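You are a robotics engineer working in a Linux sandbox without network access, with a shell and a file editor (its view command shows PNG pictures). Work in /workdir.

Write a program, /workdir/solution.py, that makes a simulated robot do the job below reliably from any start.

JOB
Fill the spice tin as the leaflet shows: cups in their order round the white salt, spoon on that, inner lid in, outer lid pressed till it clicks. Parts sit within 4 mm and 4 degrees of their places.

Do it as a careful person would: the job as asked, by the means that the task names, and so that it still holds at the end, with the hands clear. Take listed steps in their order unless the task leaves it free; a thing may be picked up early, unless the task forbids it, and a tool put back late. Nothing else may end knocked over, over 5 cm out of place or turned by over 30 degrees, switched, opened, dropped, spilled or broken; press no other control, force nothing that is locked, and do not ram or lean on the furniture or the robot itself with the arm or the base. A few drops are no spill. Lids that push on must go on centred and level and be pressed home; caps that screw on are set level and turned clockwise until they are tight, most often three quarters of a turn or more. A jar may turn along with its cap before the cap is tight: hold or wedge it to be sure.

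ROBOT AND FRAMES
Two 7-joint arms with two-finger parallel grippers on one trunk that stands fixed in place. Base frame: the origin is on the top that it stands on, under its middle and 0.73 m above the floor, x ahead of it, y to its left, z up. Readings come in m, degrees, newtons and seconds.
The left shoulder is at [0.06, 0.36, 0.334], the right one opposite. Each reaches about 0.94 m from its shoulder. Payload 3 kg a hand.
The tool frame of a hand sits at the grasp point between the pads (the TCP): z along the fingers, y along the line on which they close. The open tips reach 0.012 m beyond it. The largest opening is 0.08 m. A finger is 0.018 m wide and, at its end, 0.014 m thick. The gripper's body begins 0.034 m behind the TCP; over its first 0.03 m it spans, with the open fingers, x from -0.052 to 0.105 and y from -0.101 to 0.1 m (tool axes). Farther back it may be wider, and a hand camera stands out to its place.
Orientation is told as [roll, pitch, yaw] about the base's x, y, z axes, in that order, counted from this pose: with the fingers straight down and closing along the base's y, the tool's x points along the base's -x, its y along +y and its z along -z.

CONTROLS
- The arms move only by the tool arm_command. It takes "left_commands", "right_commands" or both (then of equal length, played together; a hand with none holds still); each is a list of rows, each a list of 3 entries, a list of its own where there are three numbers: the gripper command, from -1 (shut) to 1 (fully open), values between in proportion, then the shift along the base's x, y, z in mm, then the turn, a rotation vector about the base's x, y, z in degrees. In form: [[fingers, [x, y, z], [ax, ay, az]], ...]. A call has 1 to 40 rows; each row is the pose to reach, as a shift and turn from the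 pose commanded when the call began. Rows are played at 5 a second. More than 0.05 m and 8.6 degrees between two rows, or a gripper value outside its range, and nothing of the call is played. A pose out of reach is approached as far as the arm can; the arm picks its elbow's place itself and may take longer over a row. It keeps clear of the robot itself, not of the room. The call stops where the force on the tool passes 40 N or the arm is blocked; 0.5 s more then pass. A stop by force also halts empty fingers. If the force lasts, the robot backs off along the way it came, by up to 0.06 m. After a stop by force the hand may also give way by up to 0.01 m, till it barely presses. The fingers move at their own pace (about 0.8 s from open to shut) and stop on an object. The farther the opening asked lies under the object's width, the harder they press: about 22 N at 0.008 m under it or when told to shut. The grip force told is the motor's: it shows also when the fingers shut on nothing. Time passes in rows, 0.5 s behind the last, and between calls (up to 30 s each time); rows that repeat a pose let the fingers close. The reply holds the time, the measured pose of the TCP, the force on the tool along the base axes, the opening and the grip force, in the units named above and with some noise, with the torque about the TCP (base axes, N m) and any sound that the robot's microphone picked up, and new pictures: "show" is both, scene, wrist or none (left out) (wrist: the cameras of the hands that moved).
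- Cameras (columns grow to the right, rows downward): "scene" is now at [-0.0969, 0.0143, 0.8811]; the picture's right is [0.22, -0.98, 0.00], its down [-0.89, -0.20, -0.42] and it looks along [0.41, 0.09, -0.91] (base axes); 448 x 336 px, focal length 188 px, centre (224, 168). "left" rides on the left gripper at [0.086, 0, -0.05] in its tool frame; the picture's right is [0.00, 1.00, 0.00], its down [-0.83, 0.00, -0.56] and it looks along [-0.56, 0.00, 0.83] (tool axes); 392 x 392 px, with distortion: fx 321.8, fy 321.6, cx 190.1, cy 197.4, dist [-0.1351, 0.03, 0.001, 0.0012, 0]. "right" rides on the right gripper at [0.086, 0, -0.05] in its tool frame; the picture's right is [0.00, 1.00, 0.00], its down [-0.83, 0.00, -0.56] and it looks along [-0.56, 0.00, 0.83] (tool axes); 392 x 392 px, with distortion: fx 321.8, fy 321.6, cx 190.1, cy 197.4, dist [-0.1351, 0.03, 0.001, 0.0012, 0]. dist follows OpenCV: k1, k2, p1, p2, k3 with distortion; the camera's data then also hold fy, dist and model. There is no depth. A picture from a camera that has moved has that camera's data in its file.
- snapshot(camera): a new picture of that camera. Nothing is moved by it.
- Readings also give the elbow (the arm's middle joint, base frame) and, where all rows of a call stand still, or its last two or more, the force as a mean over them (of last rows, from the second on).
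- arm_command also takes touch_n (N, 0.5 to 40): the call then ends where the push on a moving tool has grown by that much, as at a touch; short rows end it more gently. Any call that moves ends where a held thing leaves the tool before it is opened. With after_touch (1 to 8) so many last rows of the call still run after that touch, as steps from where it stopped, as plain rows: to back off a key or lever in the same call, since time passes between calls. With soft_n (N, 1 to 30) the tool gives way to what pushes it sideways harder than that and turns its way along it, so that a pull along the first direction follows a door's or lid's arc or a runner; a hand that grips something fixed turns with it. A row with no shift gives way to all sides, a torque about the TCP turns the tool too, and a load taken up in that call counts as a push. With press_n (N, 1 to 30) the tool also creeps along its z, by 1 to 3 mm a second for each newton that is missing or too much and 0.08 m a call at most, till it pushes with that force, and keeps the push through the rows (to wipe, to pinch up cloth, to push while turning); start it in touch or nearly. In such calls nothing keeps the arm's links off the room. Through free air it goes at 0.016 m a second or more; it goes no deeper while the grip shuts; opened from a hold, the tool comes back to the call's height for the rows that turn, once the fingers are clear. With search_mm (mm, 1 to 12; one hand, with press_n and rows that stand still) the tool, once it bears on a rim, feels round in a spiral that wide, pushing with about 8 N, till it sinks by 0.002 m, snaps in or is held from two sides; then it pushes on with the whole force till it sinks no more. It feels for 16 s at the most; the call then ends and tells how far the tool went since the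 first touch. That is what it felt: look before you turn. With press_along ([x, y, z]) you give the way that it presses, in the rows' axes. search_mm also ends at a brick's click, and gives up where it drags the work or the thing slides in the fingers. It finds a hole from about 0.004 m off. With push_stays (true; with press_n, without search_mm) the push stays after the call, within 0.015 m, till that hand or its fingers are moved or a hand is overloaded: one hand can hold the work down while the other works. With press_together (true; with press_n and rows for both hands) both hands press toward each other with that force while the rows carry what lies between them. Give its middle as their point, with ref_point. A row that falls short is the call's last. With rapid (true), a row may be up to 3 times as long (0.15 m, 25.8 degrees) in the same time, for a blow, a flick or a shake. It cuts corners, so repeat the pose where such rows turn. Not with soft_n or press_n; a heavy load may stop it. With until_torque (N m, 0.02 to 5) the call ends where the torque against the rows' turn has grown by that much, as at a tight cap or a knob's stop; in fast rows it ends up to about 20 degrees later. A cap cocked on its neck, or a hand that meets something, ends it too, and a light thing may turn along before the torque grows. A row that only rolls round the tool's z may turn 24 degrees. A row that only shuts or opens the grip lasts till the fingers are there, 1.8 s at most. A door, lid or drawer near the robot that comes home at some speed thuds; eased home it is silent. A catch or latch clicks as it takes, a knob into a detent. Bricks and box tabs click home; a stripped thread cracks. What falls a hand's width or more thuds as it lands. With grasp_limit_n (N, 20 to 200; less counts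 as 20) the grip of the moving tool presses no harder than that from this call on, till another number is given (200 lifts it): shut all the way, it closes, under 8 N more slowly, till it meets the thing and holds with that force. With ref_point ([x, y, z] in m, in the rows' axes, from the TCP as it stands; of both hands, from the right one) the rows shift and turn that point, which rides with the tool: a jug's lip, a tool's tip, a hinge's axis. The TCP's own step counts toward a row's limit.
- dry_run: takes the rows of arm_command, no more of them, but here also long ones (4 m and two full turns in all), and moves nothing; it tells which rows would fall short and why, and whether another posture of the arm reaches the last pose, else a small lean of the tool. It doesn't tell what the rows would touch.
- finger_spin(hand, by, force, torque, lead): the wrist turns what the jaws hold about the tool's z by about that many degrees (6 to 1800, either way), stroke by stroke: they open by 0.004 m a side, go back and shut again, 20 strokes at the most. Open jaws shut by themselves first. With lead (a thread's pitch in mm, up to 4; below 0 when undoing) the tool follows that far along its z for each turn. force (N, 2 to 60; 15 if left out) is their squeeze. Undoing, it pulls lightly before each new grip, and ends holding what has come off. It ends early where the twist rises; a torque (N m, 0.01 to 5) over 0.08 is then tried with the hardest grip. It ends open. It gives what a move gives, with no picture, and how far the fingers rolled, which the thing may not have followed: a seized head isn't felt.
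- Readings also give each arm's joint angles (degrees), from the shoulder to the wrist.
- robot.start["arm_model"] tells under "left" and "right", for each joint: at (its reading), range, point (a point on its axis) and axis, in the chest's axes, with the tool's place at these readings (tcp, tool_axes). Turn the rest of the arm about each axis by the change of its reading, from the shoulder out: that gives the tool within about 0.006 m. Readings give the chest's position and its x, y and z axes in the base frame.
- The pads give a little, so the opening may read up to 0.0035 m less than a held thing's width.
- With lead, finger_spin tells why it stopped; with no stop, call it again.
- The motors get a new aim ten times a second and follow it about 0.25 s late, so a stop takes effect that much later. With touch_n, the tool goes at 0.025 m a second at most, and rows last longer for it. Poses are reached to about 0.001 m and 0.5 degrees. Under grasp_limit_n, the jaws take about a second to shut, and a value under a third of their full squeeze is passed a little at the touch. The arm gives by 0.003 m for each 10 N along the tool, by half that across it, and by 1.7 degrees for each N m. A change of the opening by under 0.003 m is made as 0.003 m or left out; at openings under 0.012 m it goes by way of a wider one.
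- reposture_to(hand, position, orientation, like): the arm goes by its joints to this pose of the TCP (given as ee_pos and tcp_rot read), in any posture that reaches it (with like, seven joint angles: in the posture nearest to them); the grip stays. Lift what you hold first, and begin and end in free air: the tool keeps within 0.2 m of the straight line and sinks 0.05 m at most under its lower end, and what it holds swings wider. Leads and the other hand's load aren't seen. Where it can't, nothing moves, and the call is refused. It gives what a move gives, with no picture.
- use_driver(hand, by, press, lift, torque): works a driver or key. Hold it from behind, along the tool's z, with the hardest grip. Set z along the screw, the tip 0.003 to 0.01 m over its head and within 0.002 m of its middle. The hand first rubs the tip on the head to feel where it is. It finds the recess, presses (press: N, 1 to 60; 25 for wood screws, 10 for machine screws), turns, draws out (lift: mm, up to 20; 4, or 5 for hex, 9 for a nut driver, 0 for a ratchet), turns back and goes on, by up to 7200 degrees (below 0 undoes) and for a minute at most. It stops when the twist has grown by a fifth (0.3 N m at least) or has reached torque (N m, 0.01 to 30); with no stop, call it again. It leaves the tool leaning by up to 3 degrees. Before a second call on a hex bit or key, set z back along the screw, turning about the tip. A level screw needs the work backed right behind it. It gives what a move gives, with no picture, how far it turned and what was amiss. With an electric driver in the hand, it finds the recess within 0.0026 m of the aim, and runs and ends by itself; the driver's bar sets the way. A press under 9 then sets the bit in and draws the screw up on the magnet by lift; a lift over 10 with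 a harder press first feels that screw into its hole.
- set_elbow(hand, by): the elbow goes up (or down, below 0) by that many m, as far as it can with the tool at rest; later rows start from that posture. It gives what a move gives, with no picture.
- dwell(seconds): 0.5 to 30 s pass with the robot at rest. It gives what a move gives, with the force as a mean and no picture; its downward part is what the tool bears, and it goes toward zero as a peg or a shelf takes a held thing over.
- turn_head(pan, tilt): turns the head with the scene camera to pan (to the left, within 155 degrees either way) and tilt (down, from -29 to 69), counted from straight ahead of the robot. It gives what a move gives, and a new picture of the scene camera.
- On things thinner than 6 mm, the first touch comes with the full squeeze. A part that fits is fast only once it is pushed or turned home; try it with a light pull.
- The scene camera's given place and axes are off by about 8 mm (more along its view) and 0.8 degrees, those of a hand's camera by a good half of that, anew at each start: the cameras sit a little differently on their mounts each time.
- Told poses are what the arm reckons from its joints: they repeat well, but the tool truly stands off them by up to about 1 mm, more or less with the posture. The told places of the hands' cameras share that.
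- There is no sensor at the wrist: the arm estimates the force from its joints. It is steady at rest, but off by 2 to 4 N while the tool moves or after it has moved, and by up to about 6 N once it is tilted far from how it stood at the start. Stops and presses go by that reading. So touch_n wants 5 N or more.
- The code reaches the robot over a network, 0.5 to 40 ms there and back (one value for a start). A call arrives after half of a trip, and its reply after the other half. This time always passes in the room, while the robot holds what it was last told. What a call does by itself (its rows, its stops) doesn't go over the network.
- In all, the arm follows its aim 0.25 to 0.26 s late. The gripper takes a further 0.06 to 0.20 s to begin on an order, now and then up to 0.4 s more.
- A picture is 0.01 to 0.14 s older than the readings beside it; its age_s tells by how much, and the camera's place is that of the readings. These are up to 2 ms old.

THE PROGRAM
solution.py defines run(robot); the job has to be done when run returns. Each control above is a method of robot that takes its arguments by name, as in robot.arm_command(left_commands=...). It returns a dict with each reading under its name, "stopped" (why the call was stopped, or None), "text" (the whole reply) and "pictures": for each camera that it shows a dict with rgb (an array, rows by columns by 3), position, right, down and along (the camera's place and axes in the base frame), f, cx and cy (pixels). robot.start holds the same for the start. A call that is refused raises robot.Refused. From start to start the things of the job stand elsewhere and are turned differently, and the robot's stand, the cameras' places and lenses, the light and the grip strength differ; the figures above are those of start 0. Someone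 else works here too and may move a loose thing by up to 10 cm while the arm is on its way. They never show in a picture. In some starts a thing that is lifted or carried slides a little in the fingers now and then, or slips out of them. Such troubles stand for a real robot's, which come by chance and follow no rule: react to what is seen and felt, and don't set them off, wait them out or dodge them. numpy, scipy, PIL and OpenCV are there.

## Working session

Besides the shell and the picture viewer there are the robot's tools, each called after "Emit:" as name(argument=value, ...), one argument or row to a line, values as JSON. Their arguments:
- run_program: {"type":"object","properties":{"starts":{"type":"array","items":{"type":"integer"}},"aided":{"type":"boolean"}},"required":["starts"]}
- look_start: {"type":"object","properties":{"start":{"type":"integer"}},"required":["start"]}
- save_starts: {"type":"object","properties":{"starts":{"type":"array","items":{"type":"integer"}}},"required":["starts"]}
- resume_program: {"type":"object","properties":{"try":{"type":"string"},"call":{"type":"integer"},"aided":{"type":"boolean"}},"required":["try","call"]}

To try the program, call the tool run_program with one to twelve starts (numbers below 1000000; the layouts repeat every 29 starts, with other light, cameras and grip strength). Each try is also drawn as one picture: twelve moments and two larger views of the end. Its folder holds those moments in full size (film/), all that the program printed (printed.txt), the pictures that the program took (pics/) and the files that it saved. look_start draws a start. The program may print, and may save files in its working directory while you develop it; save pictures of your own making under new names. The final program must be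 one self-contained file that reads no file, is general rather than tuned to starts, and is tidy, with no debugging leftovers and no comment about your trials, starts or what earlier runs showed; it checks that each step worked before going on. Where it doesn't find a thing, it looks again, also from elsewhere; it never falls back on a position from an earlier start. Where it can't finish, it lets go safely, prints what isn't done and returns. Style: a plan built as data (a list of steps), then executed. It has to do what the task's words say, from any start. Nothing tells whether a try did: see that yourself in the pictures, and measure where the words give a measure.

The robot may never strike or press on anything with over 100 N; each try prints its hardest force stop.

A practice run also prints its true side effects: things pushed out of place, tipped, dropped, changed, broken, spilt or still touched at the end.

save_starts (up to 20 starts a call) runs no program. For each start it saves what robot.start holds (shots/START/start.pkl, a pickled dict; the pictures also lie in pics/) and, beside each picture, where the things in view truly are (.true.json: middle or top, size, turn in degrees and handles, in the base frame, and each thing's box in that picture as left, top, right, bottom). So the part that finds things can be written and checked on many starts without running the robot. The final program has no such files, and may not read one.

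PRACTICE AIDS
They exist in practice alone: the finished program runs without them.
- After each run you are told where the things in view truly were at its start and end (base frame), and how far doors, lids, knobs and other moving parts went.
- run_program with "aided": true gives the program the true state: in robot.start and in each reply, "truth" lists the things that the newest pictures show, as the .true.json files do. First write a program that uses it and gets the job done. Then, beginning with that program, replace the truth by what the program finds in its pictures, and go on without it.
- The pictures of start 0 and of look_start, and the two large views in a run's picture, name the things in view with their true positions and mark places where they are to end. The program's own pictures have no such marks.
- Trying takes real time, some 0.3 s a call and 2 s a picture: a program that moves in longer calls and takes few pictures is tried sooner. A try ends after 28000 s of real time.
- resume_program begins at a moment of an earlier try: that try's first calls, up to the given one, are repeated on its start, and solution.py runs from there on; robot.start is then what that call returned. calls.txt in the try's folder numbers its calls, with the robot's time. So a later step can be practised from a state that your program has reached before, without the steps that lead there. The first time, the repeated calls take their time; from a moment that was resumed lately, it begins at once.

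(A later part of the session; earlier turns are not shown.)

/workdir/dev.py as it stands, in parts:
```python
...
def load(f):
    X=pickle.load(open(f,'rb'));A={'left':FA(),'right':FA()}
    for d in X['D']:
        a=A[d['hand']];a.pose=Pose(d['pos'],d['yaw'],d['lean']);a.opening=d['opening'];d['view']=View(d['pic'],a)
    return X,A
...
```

```bash
cd /workdir && cat src/b_vision.py src/c_plan.py
```

```text
# ---------------------------------------------------------------- seeing

class View:
    """A picture, balanced on the board's colour, with the geometry of its camera."""

    def __init__(self, picture, arm=None):
        self.arm = arm
        self.told_pos = np.array(picture["position"], float)
        self.told_axes = np.array([picture[key] for key in ("right", "down", "along")], float).T
        self.focal = np.array([picture["f"], picture.get("fy", picture["f"])])
        self.middle = np.array([picture["cx"], picture["cy"]])
        self.dist = np.array(picture.get("dist", np.zeros(5)), float)
        rgb = cv2.GaussianBlur(picture["rgb"].astype(np.float32), (0, 0), 0.6)
        red, green, blue = np.moveaxis(rgb, -1, 0)
        self.teal = (green > 1.22 * red + 2) & (blue > 1.08 * red) & (blue < 1.35 * green)
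        self.rgb = rgb * (TEAL / np.median(rgb[self.teal], axis=0)) if self.teal.mean() > 0.02 else rgb
        self.clear = np.ones(rgb.shape[:2], np.uint8)
        if arm:
            self.hide_fingers(arm)

    def hide_fingers(self, arm):
        for side in (-1, 1):
            for inner, outer, low, high in ((-0.004, 0.019, 0.016, -0.014), (0.002, 0.034, -0.008, -0.036)):
                corners = [(x, side * (arm.opening / 2 + y), z)
                           for x in (-0.013, 0.013) for y in (inner, outer) for z in (low, high)]
                pixels = self.pixels(arm.pose.pos + corners @ arm.pose.axes.T)
                cv2.fillConvexPoly(self.clear, cv2.convexHull(np.clip(pixels, -500, 900).astype(np.int32)), 0)

    def frame(self, mount=None):
        """The camera's place and axes, corrected for how it sits on its mount."""
        if mount is None:
            mount = self.arm.mount if self.arm else np.zeros(6)
        return self.told_pos + self.told_axes @ mount[:3], self.told_axes @ turn(mount[3:])

    def rays(self, points):
        pos, axes = self.frame()
        local = (points - pos) @ axes
        return local / np.maximum(local[..., 2:], 1e-3)

    def pixels(self, points):
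        flat = np.clip(self.rays(points)[..., :2], -1.6, 1.6)
        x, y = flat[..., 0], flat[..., 1]
        k1, k2, p1, p2, k3 = self.dist
        r2 = x * x + y * y
        radial = 1 + r2 * (k1 + r2 * (k2 + r2 * k3))
        bent = (x * radial + 2 * p1 * x * y + p2 * (r2 + 2 * x * x), y * radial + p1 * (r2 + 2 * y * y) + 2 * p2 * x * y)
        return np.stack(bent, -1) * self.focal + self.middle - 0.5

    def sample(self, points, image=None):
        """The picture's values at a two-dimensional array of points, and which of the points are in sight."""
        pixels = self.pixels(points).astype(np.float32)
        image = self.rgb if image is None else image
        return (cv2.remap(image.astype(np.float32), pixels, None, cv2.INTER_LINEAR),
                cv2.remap(self.clear, pixels, None, cv2.INTER_NEAREST) > 0)

    def grain(self, point):
        """The length that one pixel covers at a point."""
        return np.linalg.norm(point - self.told_pos) / self.focal[0]


def spokes(axis, count):
    angles = np.linspace(0, 2 * np.pi, count, endpoint=False)
    return np.stack([np.cos(angles), np.sin(angles), 0 * angles], -1) @ turn(lean_of(axis)).T


def grid(centre, half_x, half_y, step):
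    xs, ys = np.meshgrid(np.arange(-half_x, half_x + 1e-9, step), np.arange(-half_y, half_y + 1e-9, step), indexing="ij")
    return centre + np.stack([xs, ys, 0 * xs], -1)


def tint(rgb):
    """Colour without brightness."""
    return (rgb + 3) / (rgb.sum(-1, keepdims=True) + 9)


def ring_scores(view, centres, axis, radius, margin):
    """How much each centre looks like the middle of a ring that is of one tint inside and different outside."""
    directions = spokes(axis, 24)
    scores = []
    for part in np.array_split(centres.reshape(-1, 1, 3), centres.size // 30000 + 1):
        inside, seen = view.sample(part + (radius - margin) * directions)
        outside, seen_too = view.sample(part + (radius + margin) * directions)
        seen &= seen_too
        count = np.maximum(seen.sum(1), 17)
        step = np.abs(np.log((inside + 8) / (outside + 8))).max(-1)
        tints = tint(inside)
        usual = (tints * seen[..., None]).sum(1, keepdims=True) / np.maximum(seen.sum(1), 1)[:, None, None]
        alike = np.clip(1.3 - np.linalg.norm(tints - usual, axis=-1) / 0.08, 0, 1)
        foreign = np.clip(np.linalg.norm(tints - tint(TEAL), axis=-1) / 0.05 - 0.4, 0, 1)
        scores.append((np.tanh(step / 0.3) * alike * foreign * seen).sum(1) / count)
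    return np.concatenate(scores).reshape(centres.shape[:-1])


def trace_ring(view, centre, axis, radius, width):
    """Camera rays to the outermost clear edge within a band round a circle."""
    directions = spokes(axis, 120)
    pitch = view.grain(centre) / 4
    offsets = np.arange(-width - 4 * pitch, width + 4 * pitch, pitch)
    colours, seen = view.sample(centre + directions[:, None] * (radius + offsets)[:, None])
    slope = np.linalg.norm(gaussian_filter1d(colours, 1.5, axis=1, order=1, mode="nearest"), axis=-1) * 4
    points = []
    for direction, profile in zip(directions[seen.all(1)], slope[seen.all(1)]):
        middle = profile[1:-1]
        peaks = np.flatnonzero((middle > profile[:-2]) & (middle >= profile[2:]) & (middle > max(4, 0.3 * profile.max())))
        if len(peaks):
            before, peak, after = profile[peaks[-1]:peaks[-1] + 3]
            offset = offsets[peaks[-1] + 1] + pitch * 0.5 * (before - after) / (before - 2 * peak + after)
            points.append(centre + direction * (radius + offset))
    return view.rays(np.reshape(points, (-1, 3)))


def ring_misses(view, rays, centre, axis, radius, mount=None):
    """How far, in pixels, each ray passes outside a circle."""
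    pos, axes = view.frame(mount)
    rays = rays @ axes.T
    hits = pos + rays * ((centre - pos) @ axis / (rays @ axis))[:, None] - centre
    length = np.linalg.norm(hits, axis=1)
    tangent = np.cross(axis, hits) / length[:, None]
    across = np.cross(tangent, rays)
    foreshortening = np.abs((across * hits).sum(1)) / length / np.linalg.norm(across, axis=1)
    return (length - radius) * foreshortening / view.grain(centre)


def fit_ring(views, centre, axis, radius, free=False, width=0.004):
    """Fits a circle to a rim: its centre, its axis and the share of the rim that lies on it.

    Unless it is free, the circle keeps its height and axis.
    """
    for band in (width, width * 0.7, 0.0015, 0.0012):
        traces = [(view, trace_ring(view, centre, axis, radius, max(band, 1.5 * view.grain(centre)))) for view in views]
        if sum(len(rays) for _, rays in traces) < 20:
            return centre, axis, 0.0

        def circle(v):
            if free:
                return centre + 0.001 * np.array([v[0], v[1], v[3]]), turn([v[4], v[5], 0]) @ axis, radius + 0.001 * v[2]
            return centre + 0.001 * np.array([v[0], v[1], 0]), axis, radius + 0.001 * v[2]

        def misses(v):
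            return np.concatenate([ring_misses(view, rays, *circle(v)) for view, rays in traces] + [3 * v[2:3], 0.1 * v[3:]])

        best = least_squares(misses, np.zeros(6 if free else 3), loss="cauchy", f_scale=0.6, diff_step=None)
        centre, axis, _ = circle(best.x)
    return centre, axis, float((np.abs(best.fun[:-4 if free else -1]) < 0.9).sum() / (120 * len(views)))


def calibrate(views, centre, radius):
    """Solves for the camera's seat on its mount from several views of the tin's rim."""
    traces = []
    for view in views:
        found = search_ring(view, centre, radius, 0.03)
        middle, axis, share = fit_ring([view], found, UP, radius, free=True, width=0.006)
        if share > 0.45:
            traces.append((view, trace_ring(view, middle, axis, radius, 0.0015)))
    if len(traces) < 4:
        return None, np.inf

    def unpack(v):
        return v[:6] * [0.001, 0.001, 0.001, 1, 1, 1], centre + 0.001 * np.array([v[6], v[7], 0]), radius + 0.001 * v[8]

    def misses(v):
        mount, middle, size = unpack(v)
        return np.concatenate([ring_misses(view, rays, middle, UP, size, mount) for view, rays in traces]
                              + [v[:3] / 3, v[3:6] / 0.3, v[8:] * 10])

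    best = least_squares(misses, least_squares(misses, np.zeros(9)).x, loss="cauchy", f_scale=0.8)
    return unpack(best.x)[0], float(np.median(np.abs(best.fun))), best.x


def search_ring(view, centre, radius, span):
    centres = grid(centre, span, span, 0.002)
    return centres.reshape(-1, 3)[ring_scores(view, centres, UP, radius, 0.0025).argmax()]
# ---------------------------------------------------------------- parts and grips

class Thing:
    """A part: the middle of its top, its axis and, for the spoon, the bearing of its bowl."""

    def __init__(self, name, shape):
        self.name, self.shape = name, shape
        self.top, self.axis, self.yaw = None, UP, 0.0

    def distance(self, points):
        """How far each point stays from the thing."""
        local = points - self.top
        height = local @ self.axis
        radial = np.sqrt(np.maximum((local * local).sum(-1) - height * height, 0))
        return np.min([np.maximum(radial - radius, height + depth) for radius, depth in self.shape.outline], axis=0)


# Approach, hold, release: openings to ask for. Size: the openings that tell of a good hold.
# Depth: of the fingertips under the part's top. Along: of the grip from the spoon's middle, towards its bowl.
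# Yaws: the turns that suit the spoon, from its own. Leans: of the tool from the part's axis.
Grip = namedtuple("Grip", "approach hold release size depth along yaws leans")
INSIDE_CUP = Grip(0.0, 0.023, 0.0125, (0.017, 0.0218), 0.0114, 0.0, None, [0])
ROUND_CUP = Grip(0.072, 0.0, 0.068, (0.048, 0.058), 0.022, 0.0, None, [0, -22, -11, 11, 22, 31, 39, 46, 52, 57, 62])
SPOON_HANDLE = Grip(0.025, 0.0, 0.0105, (0.004, 0.0095), 0.008, -0.0065, [0, 180], [0])
SPOON_ENDS = Grip(0.06, 0.0, 0.056, (0.038, 0.047), 0.0085, 0.0, [90, -90], [0, 10, 20, 27, 34, 41, 48])
INNER_KNOB = Grip(0.036, 0.0, 0.028, (0.012, 0.02), 0.0155, 0.0, None, [0, 10, 20, 28])
OUTER_KNOB = Grip(0.052, 0.0, 0.046, (0.025, 0.035), 0.0215, 0.0, None, [0, 10, 20, 28, 35, 42, 49])


def grasp_pose(thing, grip, yaw, lean):
    """The tool pose for a grip, leaned about the line on which the jaws close."""
    tip = 0.012 * np.cos(np.radians(lean)) + 0.009 * abs(np.sin(np.radians(lean)))
    rot = turn(lean_of(thing.axis)) @ Pose(thing.top, yaw, lean_towards(yaw, lean)).rot
    return Pose.of(thing.top + (tip - grip.depth) * thing.axis + grip.along * heading(thing.yaw), rot, yaw)


def carried(pose, thing, place, swing=0.0):
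    """The tool pose that stands a thing, now held at a pose, upright at a place."""
    change = turn(swing * UP) @ turn(-lean_of(thing.axis))
    return Pose.of(place + change @ (pose.pos - thing.top), change @ pose.rot, pose.yaw + swing)


def lifted(pose):
    return pose.shifted(0.03 * UP).backed(0.03)


def block(xs, ys, zs):
    sides = [np.linspace(low, high, int((high - low) / 0.016) + 2) for low, high in (xs, ys, zs)]
    return np.stack(np.meshgrid(*sides), -1).reshape(-1, 3)


def finger_points(opening):
    """Points of both fingers, in the tool's axes."""
    half = opening / 2
    finger = np.vstack([block((-0.009, 0.009), (half, half + 0.0145), (-0.008, 0.012)),
                        block((-0.01, 0.01), (half, half + 0.02), (-0.02, -0.02)),
                        block((-0.011, 0.011), (half, half + 0.027), (-0.033, -0.033))])
    return np.vstack([finger, finger * [1, -1, 1]])


HAND_POINTS = np.vstack([block((-0.03, 0.105), (-0.101, 0.101), (-0.034, -0.034)),
                         block((-0.053, 0.105), (-0.101, 0.101), (-0.046, -0.046)),
                         block((-0.053, -0.053), (-0.101, 0.101), (-0.11, -0.046)),
                         block((-0.06, -0.06), (-0.06, 0.06), (-0.26, -0.11))])
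```

```bash
cd /workdir && cat src/d_job.py
```

```text
# ---------------------------------------------------------------- the job

Move = namedtuple("Move", "arm grip yaw lean")


class Job:
    """What is known of the table, and the steps that work on it."""

    def __init__(self, robot):
        self.robot = robot
        self.left, self.right = self.arms = Arm(robot, "left"), Arm(robot, "right")
        self.parks = {self.left: Pose([0.3, 0.7, 0.28], 45), self.right: Pose([0.48, -0.38, 0.29], 0)}
        self.board = None
        self.tin = Thing("tin", TIN)
        self.cups = [Thing(name, CUP) for name in CUP_BEARINGS]
        self.spoon, self.rest = Thing("spoon", SPOON), Thing("spoon rest", SPOON)
        self.inner_lid, self.outer_lid = Thing("inner lid", INNER_LID), Thing("outer lid", OUTER_LID)
        self.parts = self.cups + [self.spoon, self.inner_lid, self.outer_lid]
        self.clicked = False

    # Where things belong

    def place_of(self, part):
        place = self.tin.top + (part.shape.seat - TIN.height) * UP
        slot = CUP_BEARINGS.get(part.name)
        return place if slot is None else place + CUP_CIRCLE * heading(slot)

    def in_tin(self, part):
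        return part.top is not None and gap(part.top, self.tin.top) < 0.075

    def in_place(self, part):
        if part.top is None:
            return False
        miss = part.top - self.place_of(part)
        turned = abs(wrap(part.yaw - SPOON_BEARING)) if part is self.spoon else 0
        return np.hypot(*miss[:2]) < 0.003 and abs(miss[2]) < 0.004 and tilt(part.axis) < 4 and turned < 3.5

    # Choosing a move

    def park(self, arm):
        if gap(arm.aim.pos, self.parks[arm].pos) > 0.01:
            arm.travel(self.parks[arm])

    def use(self, arm):
        self.park(self.right if arm is self.left else self.left)
        return arm

    def room(self, poses, opening, part):
        """The least distance from the hand, at these poses, to anything but the part."""
        fingers = np.vstack([pose.pos + finger_points(opening) @ pose.axes.T for pose in poses])
        hand = np.vstack([pose.pos + HAND_POINTS @ pose.axes.T for pose in poses])
        beyond = hand - self.board
        leaflet = np.maximum((beyond[:, 2] - LEAFLET_SLOPE * (beyond[:, 0] - BOARD_HALF[0])) / np.hypot(1, LEAFLET_SLOPE),
                             np.abs(beyond[:, 1]) - LEAFLET_HALF_WIDTH)
        in_tin = gap(poses[0].pos, self.tin.top) < 0.075
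        points = hand if in_tin else np.vstack([hand, fingers])
        others = [self.tin] + [thing for thing in self.parts if thing is not part and thing.top is not None]
        return min([leaflet.min(), 0.008 + hand[:, 2].min() - BOARD_TOP] + [thing.distance(points).min() for thing in others])

    def moves(self, part, grip, margin):
        """The ways to take a part that keep a margin to other things, the plainest first."""
        found = []
        for arm in self.arms:
            outward = arm.outward(part.top)
            yaws = outward + np.arange(-90, 91, 15) if grip.yaws is None else part.yaw + np.array(grip.yaws)
            if part.shape is CUP and 0.025 < gap(part.top, self.tin.top) < 0.075:
                yaws = bearing(part.top - self.tin.top) + np.array([0, 180])
            for yaw in wrap(yaws, outward):
                for lean in grip.leans:
                    pose = grasp_pose(part, grip, yaw, lean)
                    if not arm.suits(pose):
                        continue
                    room = self.room([pose, pose.backed(HOVER / 2), pose.backed(HOVER)], max(grip.approach, grip.size[1]), part)
                    if room >= margin:
                        cost = (np.linalg.norm(pose.lean) + 0.08 * abs(yaw - outward) - 600 * min(room, 0.02)
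                                + 40 * arm.reach(part.top))
                        found.append((cost, Move(arm, grip, yaw, lean)))
        return [move for _, move in sorted(found, key=lambda entry: entry[0])]

    def choose(self, part, grip, margin, goal_for):
        """The first move that the arm can follow from taking the part to setting it down, and that last pose."""
        refused = dict.fromkeys(self.arms, 0)
        for move in self.moves(part, grip, margin):
            arm, pose = move.arm, grasp_pose(part, grip, move.yaw, move.lean)
            goal = goal_for(arm, pose) if refused[arm] < 12 else None
            if goal is None:
                continue
            stops = (self.use(arm).route(arm.aim, pose.backed(HOVER)) + [pose, lifted(pose)]
                     + arm.route(lifted(pose), goal.shifted(0.05 * UP)) + [goal])
            if arm.can_follow(stops):
                return move, goal
            refused[arm] += 1
        return None, None

    def tin_goal(self, part, arm, pose):
        """The tool pose that sets a part in its place."""
        place = self.place_of(part)
        outward = arm.outward(place)
        slot = CUP_BEARINGS.get(part.name)
        if part is self.spoon:
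            swings = [wrap(SPOON_BEARING - part.yaw + pose.yaw, outward) - pose.yaw]
            place = place + 0.0012 * heading(SPOON_BEARING)
        elif slot is not None:
            swings = sorted(wrap(np.array([slot, slot + 180]), outward) - pose.yaw, key=lambda s: abs(s + pose.yaw - outward))
        else:
            swings = outward - pose.yaw + np.array([0, -40, 40, -80, 80])
        goals = (carried(pose, part, place, swing) for swing in swings)
        return next((goal for goal in goals if arm.suits(goal) and self.room([goal], 0.023, part) > 0), None)

    def free_goal(self, part, grip, margin, arm, pose):
        """The tool pose that sets a part down on the board, where it can be taken from straight above."""
        best, best_score = None, -np.inf
        others = [thing for thing in self.parts + [self.tin, self.rest] if thing is not part and thing.top is not None]
        for spot in grid(self.board, *(BOARD_HALF - 0.05), 0.028).reshape(-1, 3):
            place = at_height(spot, BOARD_TOP + part.shape.height)
            free = min(gap(place, thing.top) - thing.shape.outline[0][0] for thing in others) - part.shape.outline[0][0]
            if free < 0.025 or not 0.34 < self.left.reach(place) < 0.56 or spot[0] > self.board[0] + 0.1:
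                continue
            swings = ([wrap(SPOON_BEARING - part.yaw)] if part is self.spoon
                      else arm.outward(place) - pose.yaw + np.array([0, -45, 45]))
            for swing in swings:
                goal = carried(pose, part, place, swing)
                if arm.suits(goal):
                    room = self.room([goal, goal.backed(HOVER / 2)], grip.approach, part)
                    score = min(room, 0.02) + 0.3 * min(free, 0.06) - 0.02 * gap(place, part.top)
                    if room >= margin and score > best_score:
                        best, best_score = goal, score
        return best

    # Taking and setting down

    def take(self, part, move):
        arm, grip = self.use(move.arm), move.grip
        arm.width = min(grip.approach, grip.release) if self.in_tin(part) else grip.approach
        arm.travel(grasp_pose(part, grip, move.yaw, move.lean).backed(HOVER))
        self.confirm(part, arm)
        pose = grasp_pose(part, grip, move.yaw, move.lean)
        touched = arm.feel(pose.backed(0.03), 0.005) or arm.feel(pose)
        if touched and np.linalg.norm(arm.pose.pos - pose.pos) > 0.003:
            raise Trouble(f"the hand met something on its way to the {part.name}")
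        self.confirm_under(part, arm)
        arm.set_jaws(grip.hold)
        arm.held = (part, grip, arm.pose)
        self.check_hold(arm)
        self.note_hold(part, arm)
        arm.move(arm.aim.shifted(0.015 * UP))
        self.check_hold(arm)
        arm.move(lifted(pose))
        self.check_hold(arm)

    def check_hold(self, arm):
        """Checks that the part is still in the fingers, and moves it along with them."""
        part, grip, before = arm.held
        if not grip.size[0] < arm.opening < grip.size[1]:
            raise Trouble(f"the {part.name} is not in the fingers")
        change = arm.pose.rot @ before.rot.T
        part.top, part.axis = arm.pose.pos + change @ (part.top - before.pos), change @ part.axis
        part.yaw = bearing(change @ heading(part.yaw))
        arm.held = (part, grip, arm.pose)

    def lower(self, arm, goal):
        """Lowers the held part till it rests. Where it lands on a rim, it is tried a little to each side."""
        nudges = [np.zeros(3)] + [size * heading(60 * k + size * 15000) for size in (0.0012, 0.0024) for k in range(6)]
        for nudge in nudges:
            target = goal.shifted(nudge)
            if nudge.any():
                above = arm.pose.pos[2] + 0.004
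                arm.move(arm.aim.at(at_height(arm.aim.pos, above)), target.at(at_height(target.pos, above)))
            if not arm.feel(target.shifted(0.005 * UP)):
                arm.feel(target.shifted(-0.006 * UP), 0.001)
            self.check_hold(arm)
            if arm.pose.pos[2] < goal.pos[2] + 0.003:
                return
        raise Trouble(f"the {arm.held[0].name} does not go down into its place")

    def let_go(self, arm):
        _, grip, _ = arm.held
        arm.set_jaws(grip.release)
        arm.held = None
        arm.move(arm.aim.shifted(0.012 * UP), arm.aim.shifted(0.012 * UP).backed(HOVER - 0.012))

    def set_out(self, part, grip, margin):
        """Moves a part to a free spot on the board."""
        move, goal = self.choose(part, grip, margin, lambda arm, pose: self.free_goal(part, grip, margin, arm, pose))
        if move is None:
            raise Blocked(f"there is no clear way to the {part.name}")
        arm, pose = move.arm, grasp_pose(part, grip, move.yaw, move.lean)
        place = goal.pos + goal.rot @ pose.rot.T @ (part.top - pose.pos)
        self.take(part, move)
        arm.travel(goal.shifted(0.05 * UP))
        self.check_hold(arm)
        self.see_held(part, arm)
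        self.lower(arm, carried(arm.pose, part, place))
        self.let_go(arm)
        self.see_again(part, arm)

    def bring(self, part, grip, margin):
        """Takes a part and lowers it into its place; returns the arm, which still holds it, or None if none can."""
        move, goal = self.choose(part, grip, margin, lambda arm, pose: self.tin_goal(part, arm, pose))
        if move is None:
            return None
        arm = move.arm
        self.take(part, move)
        arm.travel(goal.at(at_height(goal.pos, self.tin.top[2] + 0.016 + part.shape.height + goal.pos[2] - self.place_of(part)[2])))
        self.check_hold(arm)
        self.see_held(part, arm)
        self.confirm(self.tin, arm)
        goal = self.tin_goal(part, arm, arm.pose)
        if goal is None:
            raise Trouble(f"the {part.name} lies askew in the fingers")
        arm.move(goal.at(at_height(goal.pos, arm.aim.pos[2])))
        self.lower(arm, goal)
        return arm

    def finish(self, part, arm):
        self.let_go(arm)
        self.see_again(part, arm)
        if not self.in_place(part):
            raise Trouble(f"the {part.name} does not sit in its place")

    # The steps

    def put_in(self, part, margin):
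        """Puts a cup or the spoon in, by way of a free spot if it can't be taken from above where it is."""
        fine_grip, coarse_grip = (INSIDE_CUP, ROUND_CUP) if part.shape is CUP else (SPOON_HANDLE, SPOON_ENDS)
        arm = self.bring(part, fine_grip, 0.002) if tilt(part.axis) < 6 else None
        if arm is None:
            self.set_out(part, coarse_grip, margin)
            arm = self.bring(part, fine_grip, 0.002)
        if arm is None:
            raise Blocked(f"there is no clear way to the {part.name}")
        self.finish(part, arm)

    def put_inner_lid(self, lid, margin):
        arm = self.bring(lid, INNER_KNOB, margin)
        if arm is None:
            raise Blocked("there is no clear way to the inner lid")
        self.finish(lid, arm)

    def put_outer_lid(self, lid, margin):
        snaps = sum(arm.snaps for arm in self.arms)
        arm = self.bring(lid, OUTER_KNOB, margin)
        if arm is None:
            raise Blocked("there is no clear way to the outer lid")
        for force in (12, 20, 30):
            arm.play([arm.aim] * 10, press_n=force, press_along=[0, 0, -1])
            self.clicked = sum(arm.snaps for arm in self.arms) > snaps
            if self.clicked:
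                break
        self.finish(lid, arm)
        if not self.clicked:
            raise Trouble("the outer lid did not click")

    def make_safe(self):
        """Sets down what is still held and takes both hands away."""
        for arm in self.arms:
            if arm.held:
                part, grip, _ = arm.held
                if grip.size[0] < arm.opening < grip.size[1]:
                    arm.feel(arm.aim.at(at_height(arm.aim.pos, 0.012)))
                self.let_go(arm)
            elif arm.aim.pos[2] < 0.12:
                arm.move(arm.aim.backed(HOVER))


Step = namedtuple("Step", "action part")


def build_plan(job):
    """The stages of the job in their order. Within a stage, a blocked step waits for the others."""
    return [[Step(job.put_in, cup) for cup in job.cups],
            [Step(job.put_in, job.spoon)],
            [Step(job.put_inner_lid, job.inner_lid)],
            [Step(job.put_outer_lid, job.outer_lid)]]


def do_next(steps):
    """Does the first step that has a clear way, with ample room if there is one such."""
    for margin in (0.012, 0.003):
        for step in steps:
            try:
                return step.action(step.part, margin)
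            except Blocked as blocked:
                reason = blocked
    raise reason


def run(robot):
    job = Job(robot)
    job.prepare()
    troubles = 0
    for stage in build_plan(job):
        while troubles < 4:
            steps = [step for step in stage if not job.in_place(step.part)]
            if not steps:
                break
            try:
                do_next(steps)
            except Trouble as trouble:
                print("Trouble:", trouble)
                troubles += 1
                job.make_safe()
                job.survey()
    for arm in job.arms:
        job.park(arm)
    print("Not done:", [part.name for part in job.parts if not job.in_place(part)])
```

```bash
cd /workdir && cat aided.py spy.py dev.py ed.py lg.sh t4.py kin.py tab2.py
```

```text
# ---- practice only
import pickle
exec(SPY)
D=[];TRUTH={}
NAMES={'tin':'spice tin','spoon':'spice spoon','inner lid':'inner lid','outer lid':'glass-topped lid','spoon rest':'spoon rest'}
def note(*a): open('log.txt','a').write(' '.join(str(x) for x in a)+'\n')
def snap(job,a,tag,name=None):
    r=a.robot.snapshot(camera=a.name)
    TRUTH.update({t['name']:t for t in r['truth']})
    D.append(dict(tag=tag,name=name,hand=a.name,pic=r['pictures'][a.name],pos=a.pose.pos,yaw=a.pose.yaw,lean=a.pose.lean,opening=a.opening,truth=dict(TRUTH),n=a.robot.n,seen=[t['name'] for t in r['truth']]))
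def tell(job,th):
    t=TRUTH.get(NAMES.get(th.name,th.name+' cup'))
    if not t: return
    c=np.array(t['centre']);th.axis=UP
    if t['tilt']>3:
        d=c-job.board
        th.axis=turn(lean_towards(180 if c[0]<0.175 else 90*np.sign(d[1]),t['tilt']))@UP
    th.top=c+th.axis*th.shape.height/2
    th.yaw=t['yaw']+180
class Aided(Job):
    def prepare(s):
        TRUTH.update({t['name']:t for t in s.robot.start['truth']})
        for a in s.arms: s.park(a)
        r=s.robot.snapshot(camera='scene');TRUTH.update({t['name']:t for t in r['truth']});s.scene=r['pictures']['scene'];SC.append(s.scene)
        s.board=at_height(TRUTH['teal styling board']['centre'],0) if 'teal styling board' in TRUTH else at_height(TRUTH['inner lid']['centre'],0)+[-0.092,0.192,0]
        tell(s,s.tin)
        for a in(s.right,s.left):
            s.use(a);c=s.tin.top;az=a.outward(c)
            for dy,back,lean,off in((-80,0.09,0,0.0),(-45,0.19,15,0.03),(0,0.07,25,0),(0,0.2,0,-0.04),(40,0.13,20,-0.03),(85,0.12,0,0.02)):
                p=Pose(c+off*heading(az+dy+90),az+dy,lean_towards(az+dy,lean)).backed(back)
                if a.can_follow(a.route(a.aim,p)): a.travel(p);snap(s,a,'calib')
                else: note('no calib',a.name,dy,back,lean)
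        s.survey()
    def survey(s):
        for a,dys in((s.right,(-0.14,-0.30)),(s.left,(0.01,0.14,0.27,0.40))):
            s.use(a);a.width=0.08
            for dy in dys: a.travel(Pose([0.40,s.board[1]+dy,0.29],0,lean_towards(0,40)));snap(s,a,'survey')
        for th in s.parts+[s.tin,s.rest]: tell(s,th)
    def diff(s,tag,th,a):
        old=th.top;oa=th.axis;snap(s,a,tag,th.name);tell(s,th)
        note(a.robot.n,tag,th.name,a.name,(1000*(th.top-old)).round(1),'tilt',round(tilt(th.axis)),'yaw',round(th.yaw) if th is s.spoon else '', 'miss',(1000*(th.top-s.place_of(th))).round(1) if tag=='again' and s.in_tin(th) else '')
        return np.linalg.norm(th.top-old),old,oa
    def confirm(s,th,a):
        if s.diff('confirm',th,a)[0]>0.01: raise Trouble(th.name+' moved')
    def confirm_under(s,th,a):
        if s.diff('under',th,a)[0]>0.005: raise Trouble(th.name+' moved')
    def note_hold(s,th,a): s.diff('hold',th,a)
    def see_held(s,th,a):
        d,old,oa=s.diff('held',th,a);th.axis=oa
        if d<0.002: th.top=old
    def see_again(s,th,a): s.diff('again',th,a);tell(s,s.tin)
    def take(s,part,move):
        note('TAKE',part.name,move.arm.name,'yaw',round(move.yaw),'lean',move.lean,'hold',move.grip.size);Job.take(s,part,move)
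Job0=Job;run0=run;SC=[]
Aided.take0=Job0.take
def _take(s,part,move):
    note('TAKE',part.name,move.arm.name,'yaw',round(move.yaw),'lean',move.lean,'hold',move.grip.size);Job0.take(s,part,move)
Aided.take=_take
Job=Aided
def run(robot):
    try: run0(Spy(robot))
    finally: pickle.dump(dict(start=SC[0] if SC else None,D=D),open('data.pkl','wb'))
class Spy:
    def __init__(s,r): s.r=r;s.start=r.start;s.Refused=r.Refused;s.n=0;s.f=open('spy.txt','w')
    def __getattr__(s,k):
        def g(**a):
            o=getattr(s.r,k)(**a);s.n+=1
            std=('time','left_','right_','chest','head pan','right joints','left joints','stops so far')
            hands=[h for h in('left','right') if h+'_commands' in a or a.get('camera')==h]
            h=hands[0] if hands else 'left'
            s.f.write(f"{s.n} {k} {h} { {x:y for x,y in a.items() if 'commands' not in x} } t={o.get('time')} {o.get(h+'_ee_pos')} {o.get(h+'_tcp_rot')} o={o.get(h+'_opening')} F={o.get(h+'_force')} E={o.get(h+'_elbow')} J={o.get(h+'_joint angles')} "+' | '.join(l for l in o['text'].split('\n') if not l.startswith(std))[:400]+'\n');s.f.flush()
            return o
        return g
import pickle;exec(open('src/0_head.py').read());exec(open('src/a_motion.py').read());exec(open('src/b_vision.py').read())
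from dv import sheet
np.set_printoptions(precision=2,suppress=True,linewidth=160)
class FA:
    def __init__(s): s.mount=np.zeros(6)
def load(f):
    X=pickle.load(open(f,'rb'));A={'left':FA(),'right':FA()}
    for d in X['D']:
        a=A[d['hand']];a.pose=Pose(d['pos'],d['yaw'],d['lean']);a.opening=d['opening'];d['view']=View(d['pic'],a)
    return X,A
def draw(v,c,ax,r,im=None):
    im=np.clip(v.rgb,0,255).astype('u1').copy() if im is None else im
    for p in v.pixels(c+r*spokes(ax,40)): cv2.circle(im,tuple((p*16).astype(int)),8,(255,0,255),-1,cv2.LINE_AA,4)
    return im
def sub(f,a,b):
    s=open(f).read();assert a in s,a;open(f,'w').write(s.replace(a,b))
#!/bin/bash
for d in "$@"; do echo "== $d"; grep -v -E '(confirm|under|hold|held) .*\[ ?-?[01]\.[0-9 ] +-?[01]\.[0-9 ] +-?[01]\.[0-9 ]?\]|\[0\. 0\. 0\.\]|\[ ?-?[01]\. +-?[01]\. +-?[01]\.\] tilt [0-9]+ yaw [-0-9]* miss $' $d/log.txt | sed 's/ hold (.*//; s/yaw  //; s/tilt 0 //; s/miss $//' | tr '\n' ';' ; echo; done
from dev import *
import sys
ims=[];tags=[]
X,A=load(sys.argv[1]+'/data.pkl');ns=[int(a) for a in sys.argv[2:]]
for d in X['D']:
    if not ns or d['n'] in ns: ims.append(d['pic']['rgb']*1.2);tags.append(f"{d['n']} {d['tag']} {d['name']} {d['pos'].round(3)}")
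sheet(ims,4,'/tmp/m.png',1.0,tags)
import numpy as np,pickle
from scipy.spatial.transform import Rotation as Rot
from scipy.optimize import least_squares
st=pickle.load(open('/workdir/shots/0/start.pkl','rb'))
def rod(a,t):
    K=np.array([[0,-a[2],a[1]],[a[2],0,-a[0]],[-a[1],a[0],0]]);return np.eye(3)+np.sin(t)*K+(1-np.cos(t))*K@K
def fk(h,q):
    m=st['arm_model'][h];R=np.eye(3);t=np.array(st['chest position']);pts=[];ax=[]
    for i in range(7):
        a=np.array(m['axis'][i]);a/=np.linalg.norm(a);p=np.array(m['point'][i])
        pts.append(R@p+t);ax.append(R@a)
        Q=rod(a,np.radians(q[i]-m['at'][i]));t=t+R@(p-Q@p);R=R@Q
    return R@m['tcp']+t,R@np.array(m['tool_axes']).T,np.array(pts),np.array(ax)
if __name__=='__main__':
    for h in('left','right'):
        p,R,pts,ax=fk(h,[0]*7);print(h,p.round(3),R.round(2),pts.round(3),ax.round(2),sep='\n')
    rng=np.random.default_rng(0)
    lim=np.array(st['arm_model']['right']['range'])
    for r in(0.28,0.25,0.22,0.2,0.18,0.15):
      for z in (0.04,0.15):
        sols=[]
        for k in range(40):
            def f(q):
                p,R,_,_=fk('right',q);return np.r_[p-[0.06+r,-0.36,z],0.3*R[:2,2],0.3*(R[2,2]+1),(q[3]-150)*1e-6]
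            s=least_squares(f,rng.uniform(lim[:,0]+2,lim[:,1]-2),bounds=(lim[:,0]+1,lim[:,1]-1),max_nfev=60)
            if s.cost<1e-8: sols.append(np.r_[s.x[:6],fk('right',s.x)[2][3]*1000].round().astype(int))
        print(r,z,len(sols));[print('   ',s) for s in sols[:3]]
import json,pickle,glob,numpy as np
for s in range(29):
    T={}
    for f in sorted(glob.glob(f'shots/{s}/pics/*.true.json')):
        for t in json.load(open(f))['things']: T[t['name']]=t
    d=pickle.load(open(f'shots/{s}/start.pkl','rb'))
    o=[]
    for n,t in T.items():
        if 'towel' in n or 'leaflet' in n or 'centre' not in t: continue
        c=t['centre'];sh=np.array([0.06,0.36 if ('cup' in n or 'spoon' in n) else -0.36])
        r=np.hypot(*(np.array(c[:2])-sh))
        o.append(f"{n.replace('spice ','')[:4]}({c[0]*1000:.0f},{c[1]*1000:.0f})"+(f"T{t['tilt']}" if t.get('tilt') else '')+(f"r{r*100:.0f}" if r<0.3 else ''))
    print(s,' '.join(o))
```

```bash
cd /workdir && python3 tab2.py; cat dv.py; ls runs; python3 - <<'E'
import pickle,json
st=pickle.load(open('shots/0/start.pkl','rb'))
print(st.keys()); print(st['arm_model']['right'])
print(json.load(open('shots/0/pics/000_scene.true.json')))
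E
```

```text
0 tin(346,80) salt(501,394) turm(198,274)r16 nige(332,425)r28 chil(490,167) rock(191,68) cumi(341,315)r28 inne(443,-112) glas(207,-162)r25
1 tin(346,-120) salt(176,40) turm(146,-57)T21 nige(513,203) chil(332,21) fenn(251,115) rock(351,129) cumi(166,166)r22 spoo(251,205)r25 inne(443,-312) glas(266,-405)r21 teal(351,-120)
2 tin(359,-139) salt(177,124)r26 turm(295,64) nige(319,185) chil(435,11) fenn(158,26) rock(207,-122) cumi(518,173) inne(433,-331) glas(255,-422)r20 teal(343,-138)
3 tin(346,80) salt(459,460) turm(291,314)r24 nige(165,283)r13 chil(497,150) fenn(377,480)T27 rock(397,345) cumi(525,363) inne(443,-112) glas(204,-145)r26
4 tin(308,-103) salt(419,224) turm(205,65) nige(514,192) chil(501,-96) fenn(148,166)T23r21 rock(411,116) cumi(321,154) inne(443,-312) glas(225,-495)T6r21 teal(351,-120)
5 tin(333,96) salt(433,484)T21 turm(149,156)T24r22 nige(341,400)r28 chil(492,71) fenn(280,301)r23 rock(482,371) cumi(516,451) inne(443,-112) glas(222,-132)r28 teal(351,80)
6 tin(336,78) salt(417,456) turm(194,143)r26 nige(161,256)r14 chil(493,300) rock(528,391) cumi(334,314)r28 inne(431,-115) glas(235,-290)r19
7 tin(365,-117) salt(519,149) turm(253,117) nige(171,70) chil(348,41) fenn(194,-162) rock(431,115) cumi(341,115) spoo(251,205)r25 inne(443,-312) glas(247,-486)T1r23 teal(351,-120)
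8 tin(346,80) salt(473,492)T16 turm(147,255)T22r14 nige(510,398) chil(382,234) fenn(187,342)r13 rock(203,155)r25 cumi(377,327) spoo(251,405)r20 inne(443,-112) glas(216,-144)r27 spoo(251,405)r20
9 tin(348,-13) salt(404,369) turm(149,141)r24 nige(294,321)r24 chil(335,130) fenn(507,348) rock(414,271) cumi(327,224)r30 inne(427,-204) glas(229,-259)r20 teal(336,-11)
10 tin(310,-107) salt(431,200) turm(254,118) nige(427,111) chil(473,23) fenn(528,191) rock(446,288)T19 cumi(148,106)T22r27 spoo(251,205)r25 inne(443,-312) glas(251,-434)r20 teal(351,-120)
11 tin(344,105) salt(338,432)r29 turm(510,425) nige(426,348) chil(490,159) fenn(182,70) rock(182,252)r16 spoo(249,430)r20 inne(437,-88) glas(208,-134)r27
12 tin(341,-119) salt(488,164) turm(208,-88) nige(351,192) chil(406,78) fenn(206,27) rock(456,288)T20 cumi(158,166)r22 inne(438,-310) glas(234,-323)r18 teal(346,-119)
13 tin(346,80) salt(186,341)r13 turm(147,121)T22r25 nige(455,435) chil(346,224) fenn(213,237)r20 rock(455,320) cumi(282,310)r23 inne(433,-144) glas(203,-164)r24
14 tin(353,42) salt(515,329) turm(448,434)T22 nige(167,214)r18 chil(382,228) fenn(198,110)r29 rock(382,322) cumi(175,297)r13 inne(443,-162) glas(200,-182)r23
15 tin(340,-11) salt(163,281)r13 turm(143,41)T24 nige(337,256)r30 chil(332,146) fenn(162,136)r25 rock(479,229) cumi(444,396)T20 inne(439,-202) glas(263,-297)r21 teal(345,-11)
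16 tin(333,-140) salt(221,107)r30 turm(139,-25)T25 nige(353,208) chil(448,50) fenn(161,-156) rock(475,266)T19 cumi(494,151) spoo(243,187)r25 inne(426,-333) glas(217,-515)T6r22 teal(338,-140)
17 tin(337,47) salt(143,238)T23r15 turm(265,206)r26 nige(187,338)r13 chil(368,184) fenn(246,283)r20 rock(385,287) cumi(180,156)r24 inne(431,-147) glas(252,-237)r23
18 tin(335,64) salt(425,425) turm(160,56) nige(328,409)r27 chil(468,109) fenn(520,366) rock(256,260)r22 cumi(176,299)r13 inne(428,-131) glas(217,-201)r22
19 tin(440,-9) salt(427,316) turm(183,110)r28 nige(323,323)r27 chil(411,146) fenn(192,230)r19 rock(214,-16) cumi(503,338) inne(434,-196) glas(256,-287)r21 teal(344,-3)
20 tin(408,-97) salt(149,172)T26r21 turm(145,18)T22 nige(432,284)T23 chil(352,99) fenn(425,193) rock(509,188) cumi(204,-71) inne(438,-311) glas(260,-402)r20 teal(347,-118)
21 tin(346,30) salt(188,344)r13 turm(501,282) nige(299,183)r30 chil(409,188) fenn(147,166)T21r21 rock(431,265) cumi(312,373)r25 inne(443,-162) glas(203,-216)r20
22 tin(346,80) salt(389,452) turm(150,41)T25 nige(149,177)T24r20 chil(406,227) rock(313,335)r25 cumi(205,309)r15 inne(443,-112) glas(234,-190)r24
23 tin(332,3) salt(511,270) turm(187,147)r25 nige(170,286)r13 chil(389,144) fenn(165,0) rock(379,337) cumi(335,246)r30 inne(443,-212) glas(235,-225)r22
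24 tin(346,-120) salt(418,223) turm(174,5) nige(341,200) chil(473,36) fenn(210,117)r29 rock(453,121) cumi(168,188)r20 spoo(251,205)r25 inne(439,-331) glas(229,-495)T6r22 teal(351,-120)
25 tin(346,80) salt(339,326)r28 turm(205,109)r29 nige(513,367) chil(441,230) fenn(239,278)r20 rock(431,315) inne(443,-112) glas(205,-193)r22 teal(351,80)
26 tin(340,-3) salt(423,352) turm(504,297) nige(172,241)r16 chil(477,83) fenn(201,16) rock(423,232) cumi(333,232) inne(439,-194) glas(222,-313)r17 teal(345,-3)
27 tin(346,-20) salt(168,153)r23 turm(172,248)r16 nige(518,259) chil(482,39) fenn(174,-82) rock(424,247) cumi(424,351) inne(443,-212) glas(225,-248)r20
28 tin(346,-20) salt(481,320) turm(174,-26) nige(348,322)r29 chil(483,63) fenn(151,172)T27r21 rock(426,232) cumi(179,291)r14 inne(443,-212) glas(228,-331)r17 teal(351,-20)
import pickle,numpy as np,sys
from PIL import Image,ImageDraw
def sheet(ims,cols,out='/tmp/m.png',scale=1.0,tags=None):
    ims=[Image.fromarray(np.clip(i,0,255).astype('u1')).convert('RGB') for i in ims]
    ims=[i.resize((int(i.width*scale),int(i.height*scale)),Image.BICUBIC) for i in ims]
    w=max(i.width for i in ims);h=max(i.height for i in ims)
    M=Image.new('RGB',(w*cols,h*((len(ims)+cols-1)//cols)))
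    for k,i in enumerate(ims):
        if tags: ImageDraw.Draw(i).text((2,2),str(tags[k]),fill=(255,255,0))
        M.paste(i,(k%cols*w,k//cols*h))
    M.save(out)
002_start1
004_start1
005_start1
006_start0
007_start0
008_start0
009_start0
009_start13
009_start16
009_start20
010_start1
011_start1
012_start1
013_start1
014_start1
015_start1
016_start1
017_start1
017_start17
018_start1
019_start16
019_start20
019_start3
019_start8
020_start8
dict_keys(['stopped', 'text', 'time', 'left_ee_pos', 'left_tcp_rot', 'left_force', 'left_ft_torque', 'left_opening', 'left_grip_force', 'left_joint angles', 'left_elbow', 'right_ee_pos', 'right_tcp_rot', 'right_force', 'right_ft_torque', 'right_opening', 'right_grip_force', 'right_joint angles', 'right_elbow', 'chest position', 'chest axes', 'head pan, tilt', 'pictures', 'arm_model'])
{'at': [0.03, 16.12, -0.02, 100.98, -0.01, 62.92, 0.01], 'range': [[-164.0, 164.0], [-99.0, 99.0], [-164.0, 164.0], [6.0, 174.0], [-164.0, 164.0], [-33.0, 179.0], [-209.0, 119.0]], 'point': [[0.06, -0.36, 0.0], [0.06, -0.36, 0.0], [0.1477, -0.36, 0.3036], [0.227, -0.3599, 0.2807], [0.6064, -0.3599, 0.1792], [0.6064, -0.3599, 0.1792], [0.6944, -0.3599, 0.0722]], 'axis': [[0.0, 0.0, 1.0], [-0.0005, 1.0, 0.0], [0.2776, 0.0002, 0.9607], [-0.0002, 1.0, -0.0001], [0.8902, 0.0001, -0.4556], [-0.0002, 1.0, -0.0002], [-0.0004, -0.0002, -1.0]], 'slides': [False, False, False, False, False, False, False], 'tcp': [0.6943, -0.3599, -0.0278], 'tool_axes': [[-1.0, -0.0001, 0.0004], [-0.0001, 1.0, -0.0002], [-0.0004, -0.0002, -1.0]]}
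{'time_s': 0.0, 'things': [{'name': 'spice tin', 'centre': [0.346, 0.08, 0.047], 'size': [0.175, 0.175, 0.07], 'yaw': -90.0, 'tilt': 0, 'foot_top_z': [0.012, 0.082], 'box': [211, 139, 248, 177]}, {'name': 'salt cup', 'centre': [0.501, 0.394, 0.031], 'size': [0.054, 0.054, 0.038], 'yaw': 127.0, 'tilt': 0, 'foot_top_z': [0.012, 0.05], 'box': [174, 118, 185, 130]}, {'name': 'turmeric cup', 'centre': [0.198, 0.274, 0.031], 'size': [0.054, 0.054, 0.038], 'yaw': -130.0, 'tilt': 0, 'foot_top_z': [0.012, 0.05], 'box': [177, 171, 190, 185]}, {'name': 'nigella cup', 'centre': [0.332, 0.425, 0.031], 'size': [0.054, 0.054, 0.038], 'yaw': 52.0, 'tilt': 0, 'foot_top_z': [0.012, 0.05], 'box': [157, 142, 170, 155]}, {'name': 'chilli cup', 'centre': [0.49, 0.167, 0.031], 'size': [0.054, 0.054, 0.038], 'yaw': -26.0, 'tilt': 0, 'foot_top_z': [0.012, 0.05], 'box': [214, 127, 224, 139]}, {'name': 'rock salt cup', 'centre': [0.191, 0.068, 0.031], 'size': [0.054, 0.054, 0.038], 'yaw': 35.0, 'tilt': 0, 'foot_top_z': [0.012, 0.05], 'box': [219, 182, 231, 195]}, {'name': 'cumin cup', 'centre': [0.341, 0.315, 0.031], 'size': [0.054, 0.054, 0.038], 'yaw': -90.0, 'tilt': 0, 'foot_top_z': [0.012, 0.05], 'box': [178, 145, 190, 157]}, {'name': 'inner lid', 'centre': [0.443, -0.112, 0.023], 'size': [0.164, 0.164, 0.021], 'yaw': -90.0, 'tilt': 0, 'foot_top_z': [0.012, 0.033], 'box': [253, 139, 284, 166]}, {'name': 'glass-topped lid', 'centre': [0.207, -0.162, 0.031], 'size': [0.183, 0.183, 0.037], 'yaw': -149.0, 'tilt': 0, 'foot_top_z': [0.012, 0.049], 'box': [254, 178, 293, 216]}, {'name': 'red towel', 'centre': [0.271, 0.578, 0.025], 'corners': [[0.184, 0.538, 0.013], [0.388, 0.519, 0.001], [0.35, 0.638, 0.005], [0.188, 0.635, 0.005]], 'top_z': 0.076, 'own_corners': [[0.364, 0.506, 0.001], [0.257, 0.598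, 0.001], [0.221, 0.512, 0.001], [0.352, 0.622, 0.001]], 'lies_open': 0.21, 'box': [114, 138, 153, 156]}]}
```

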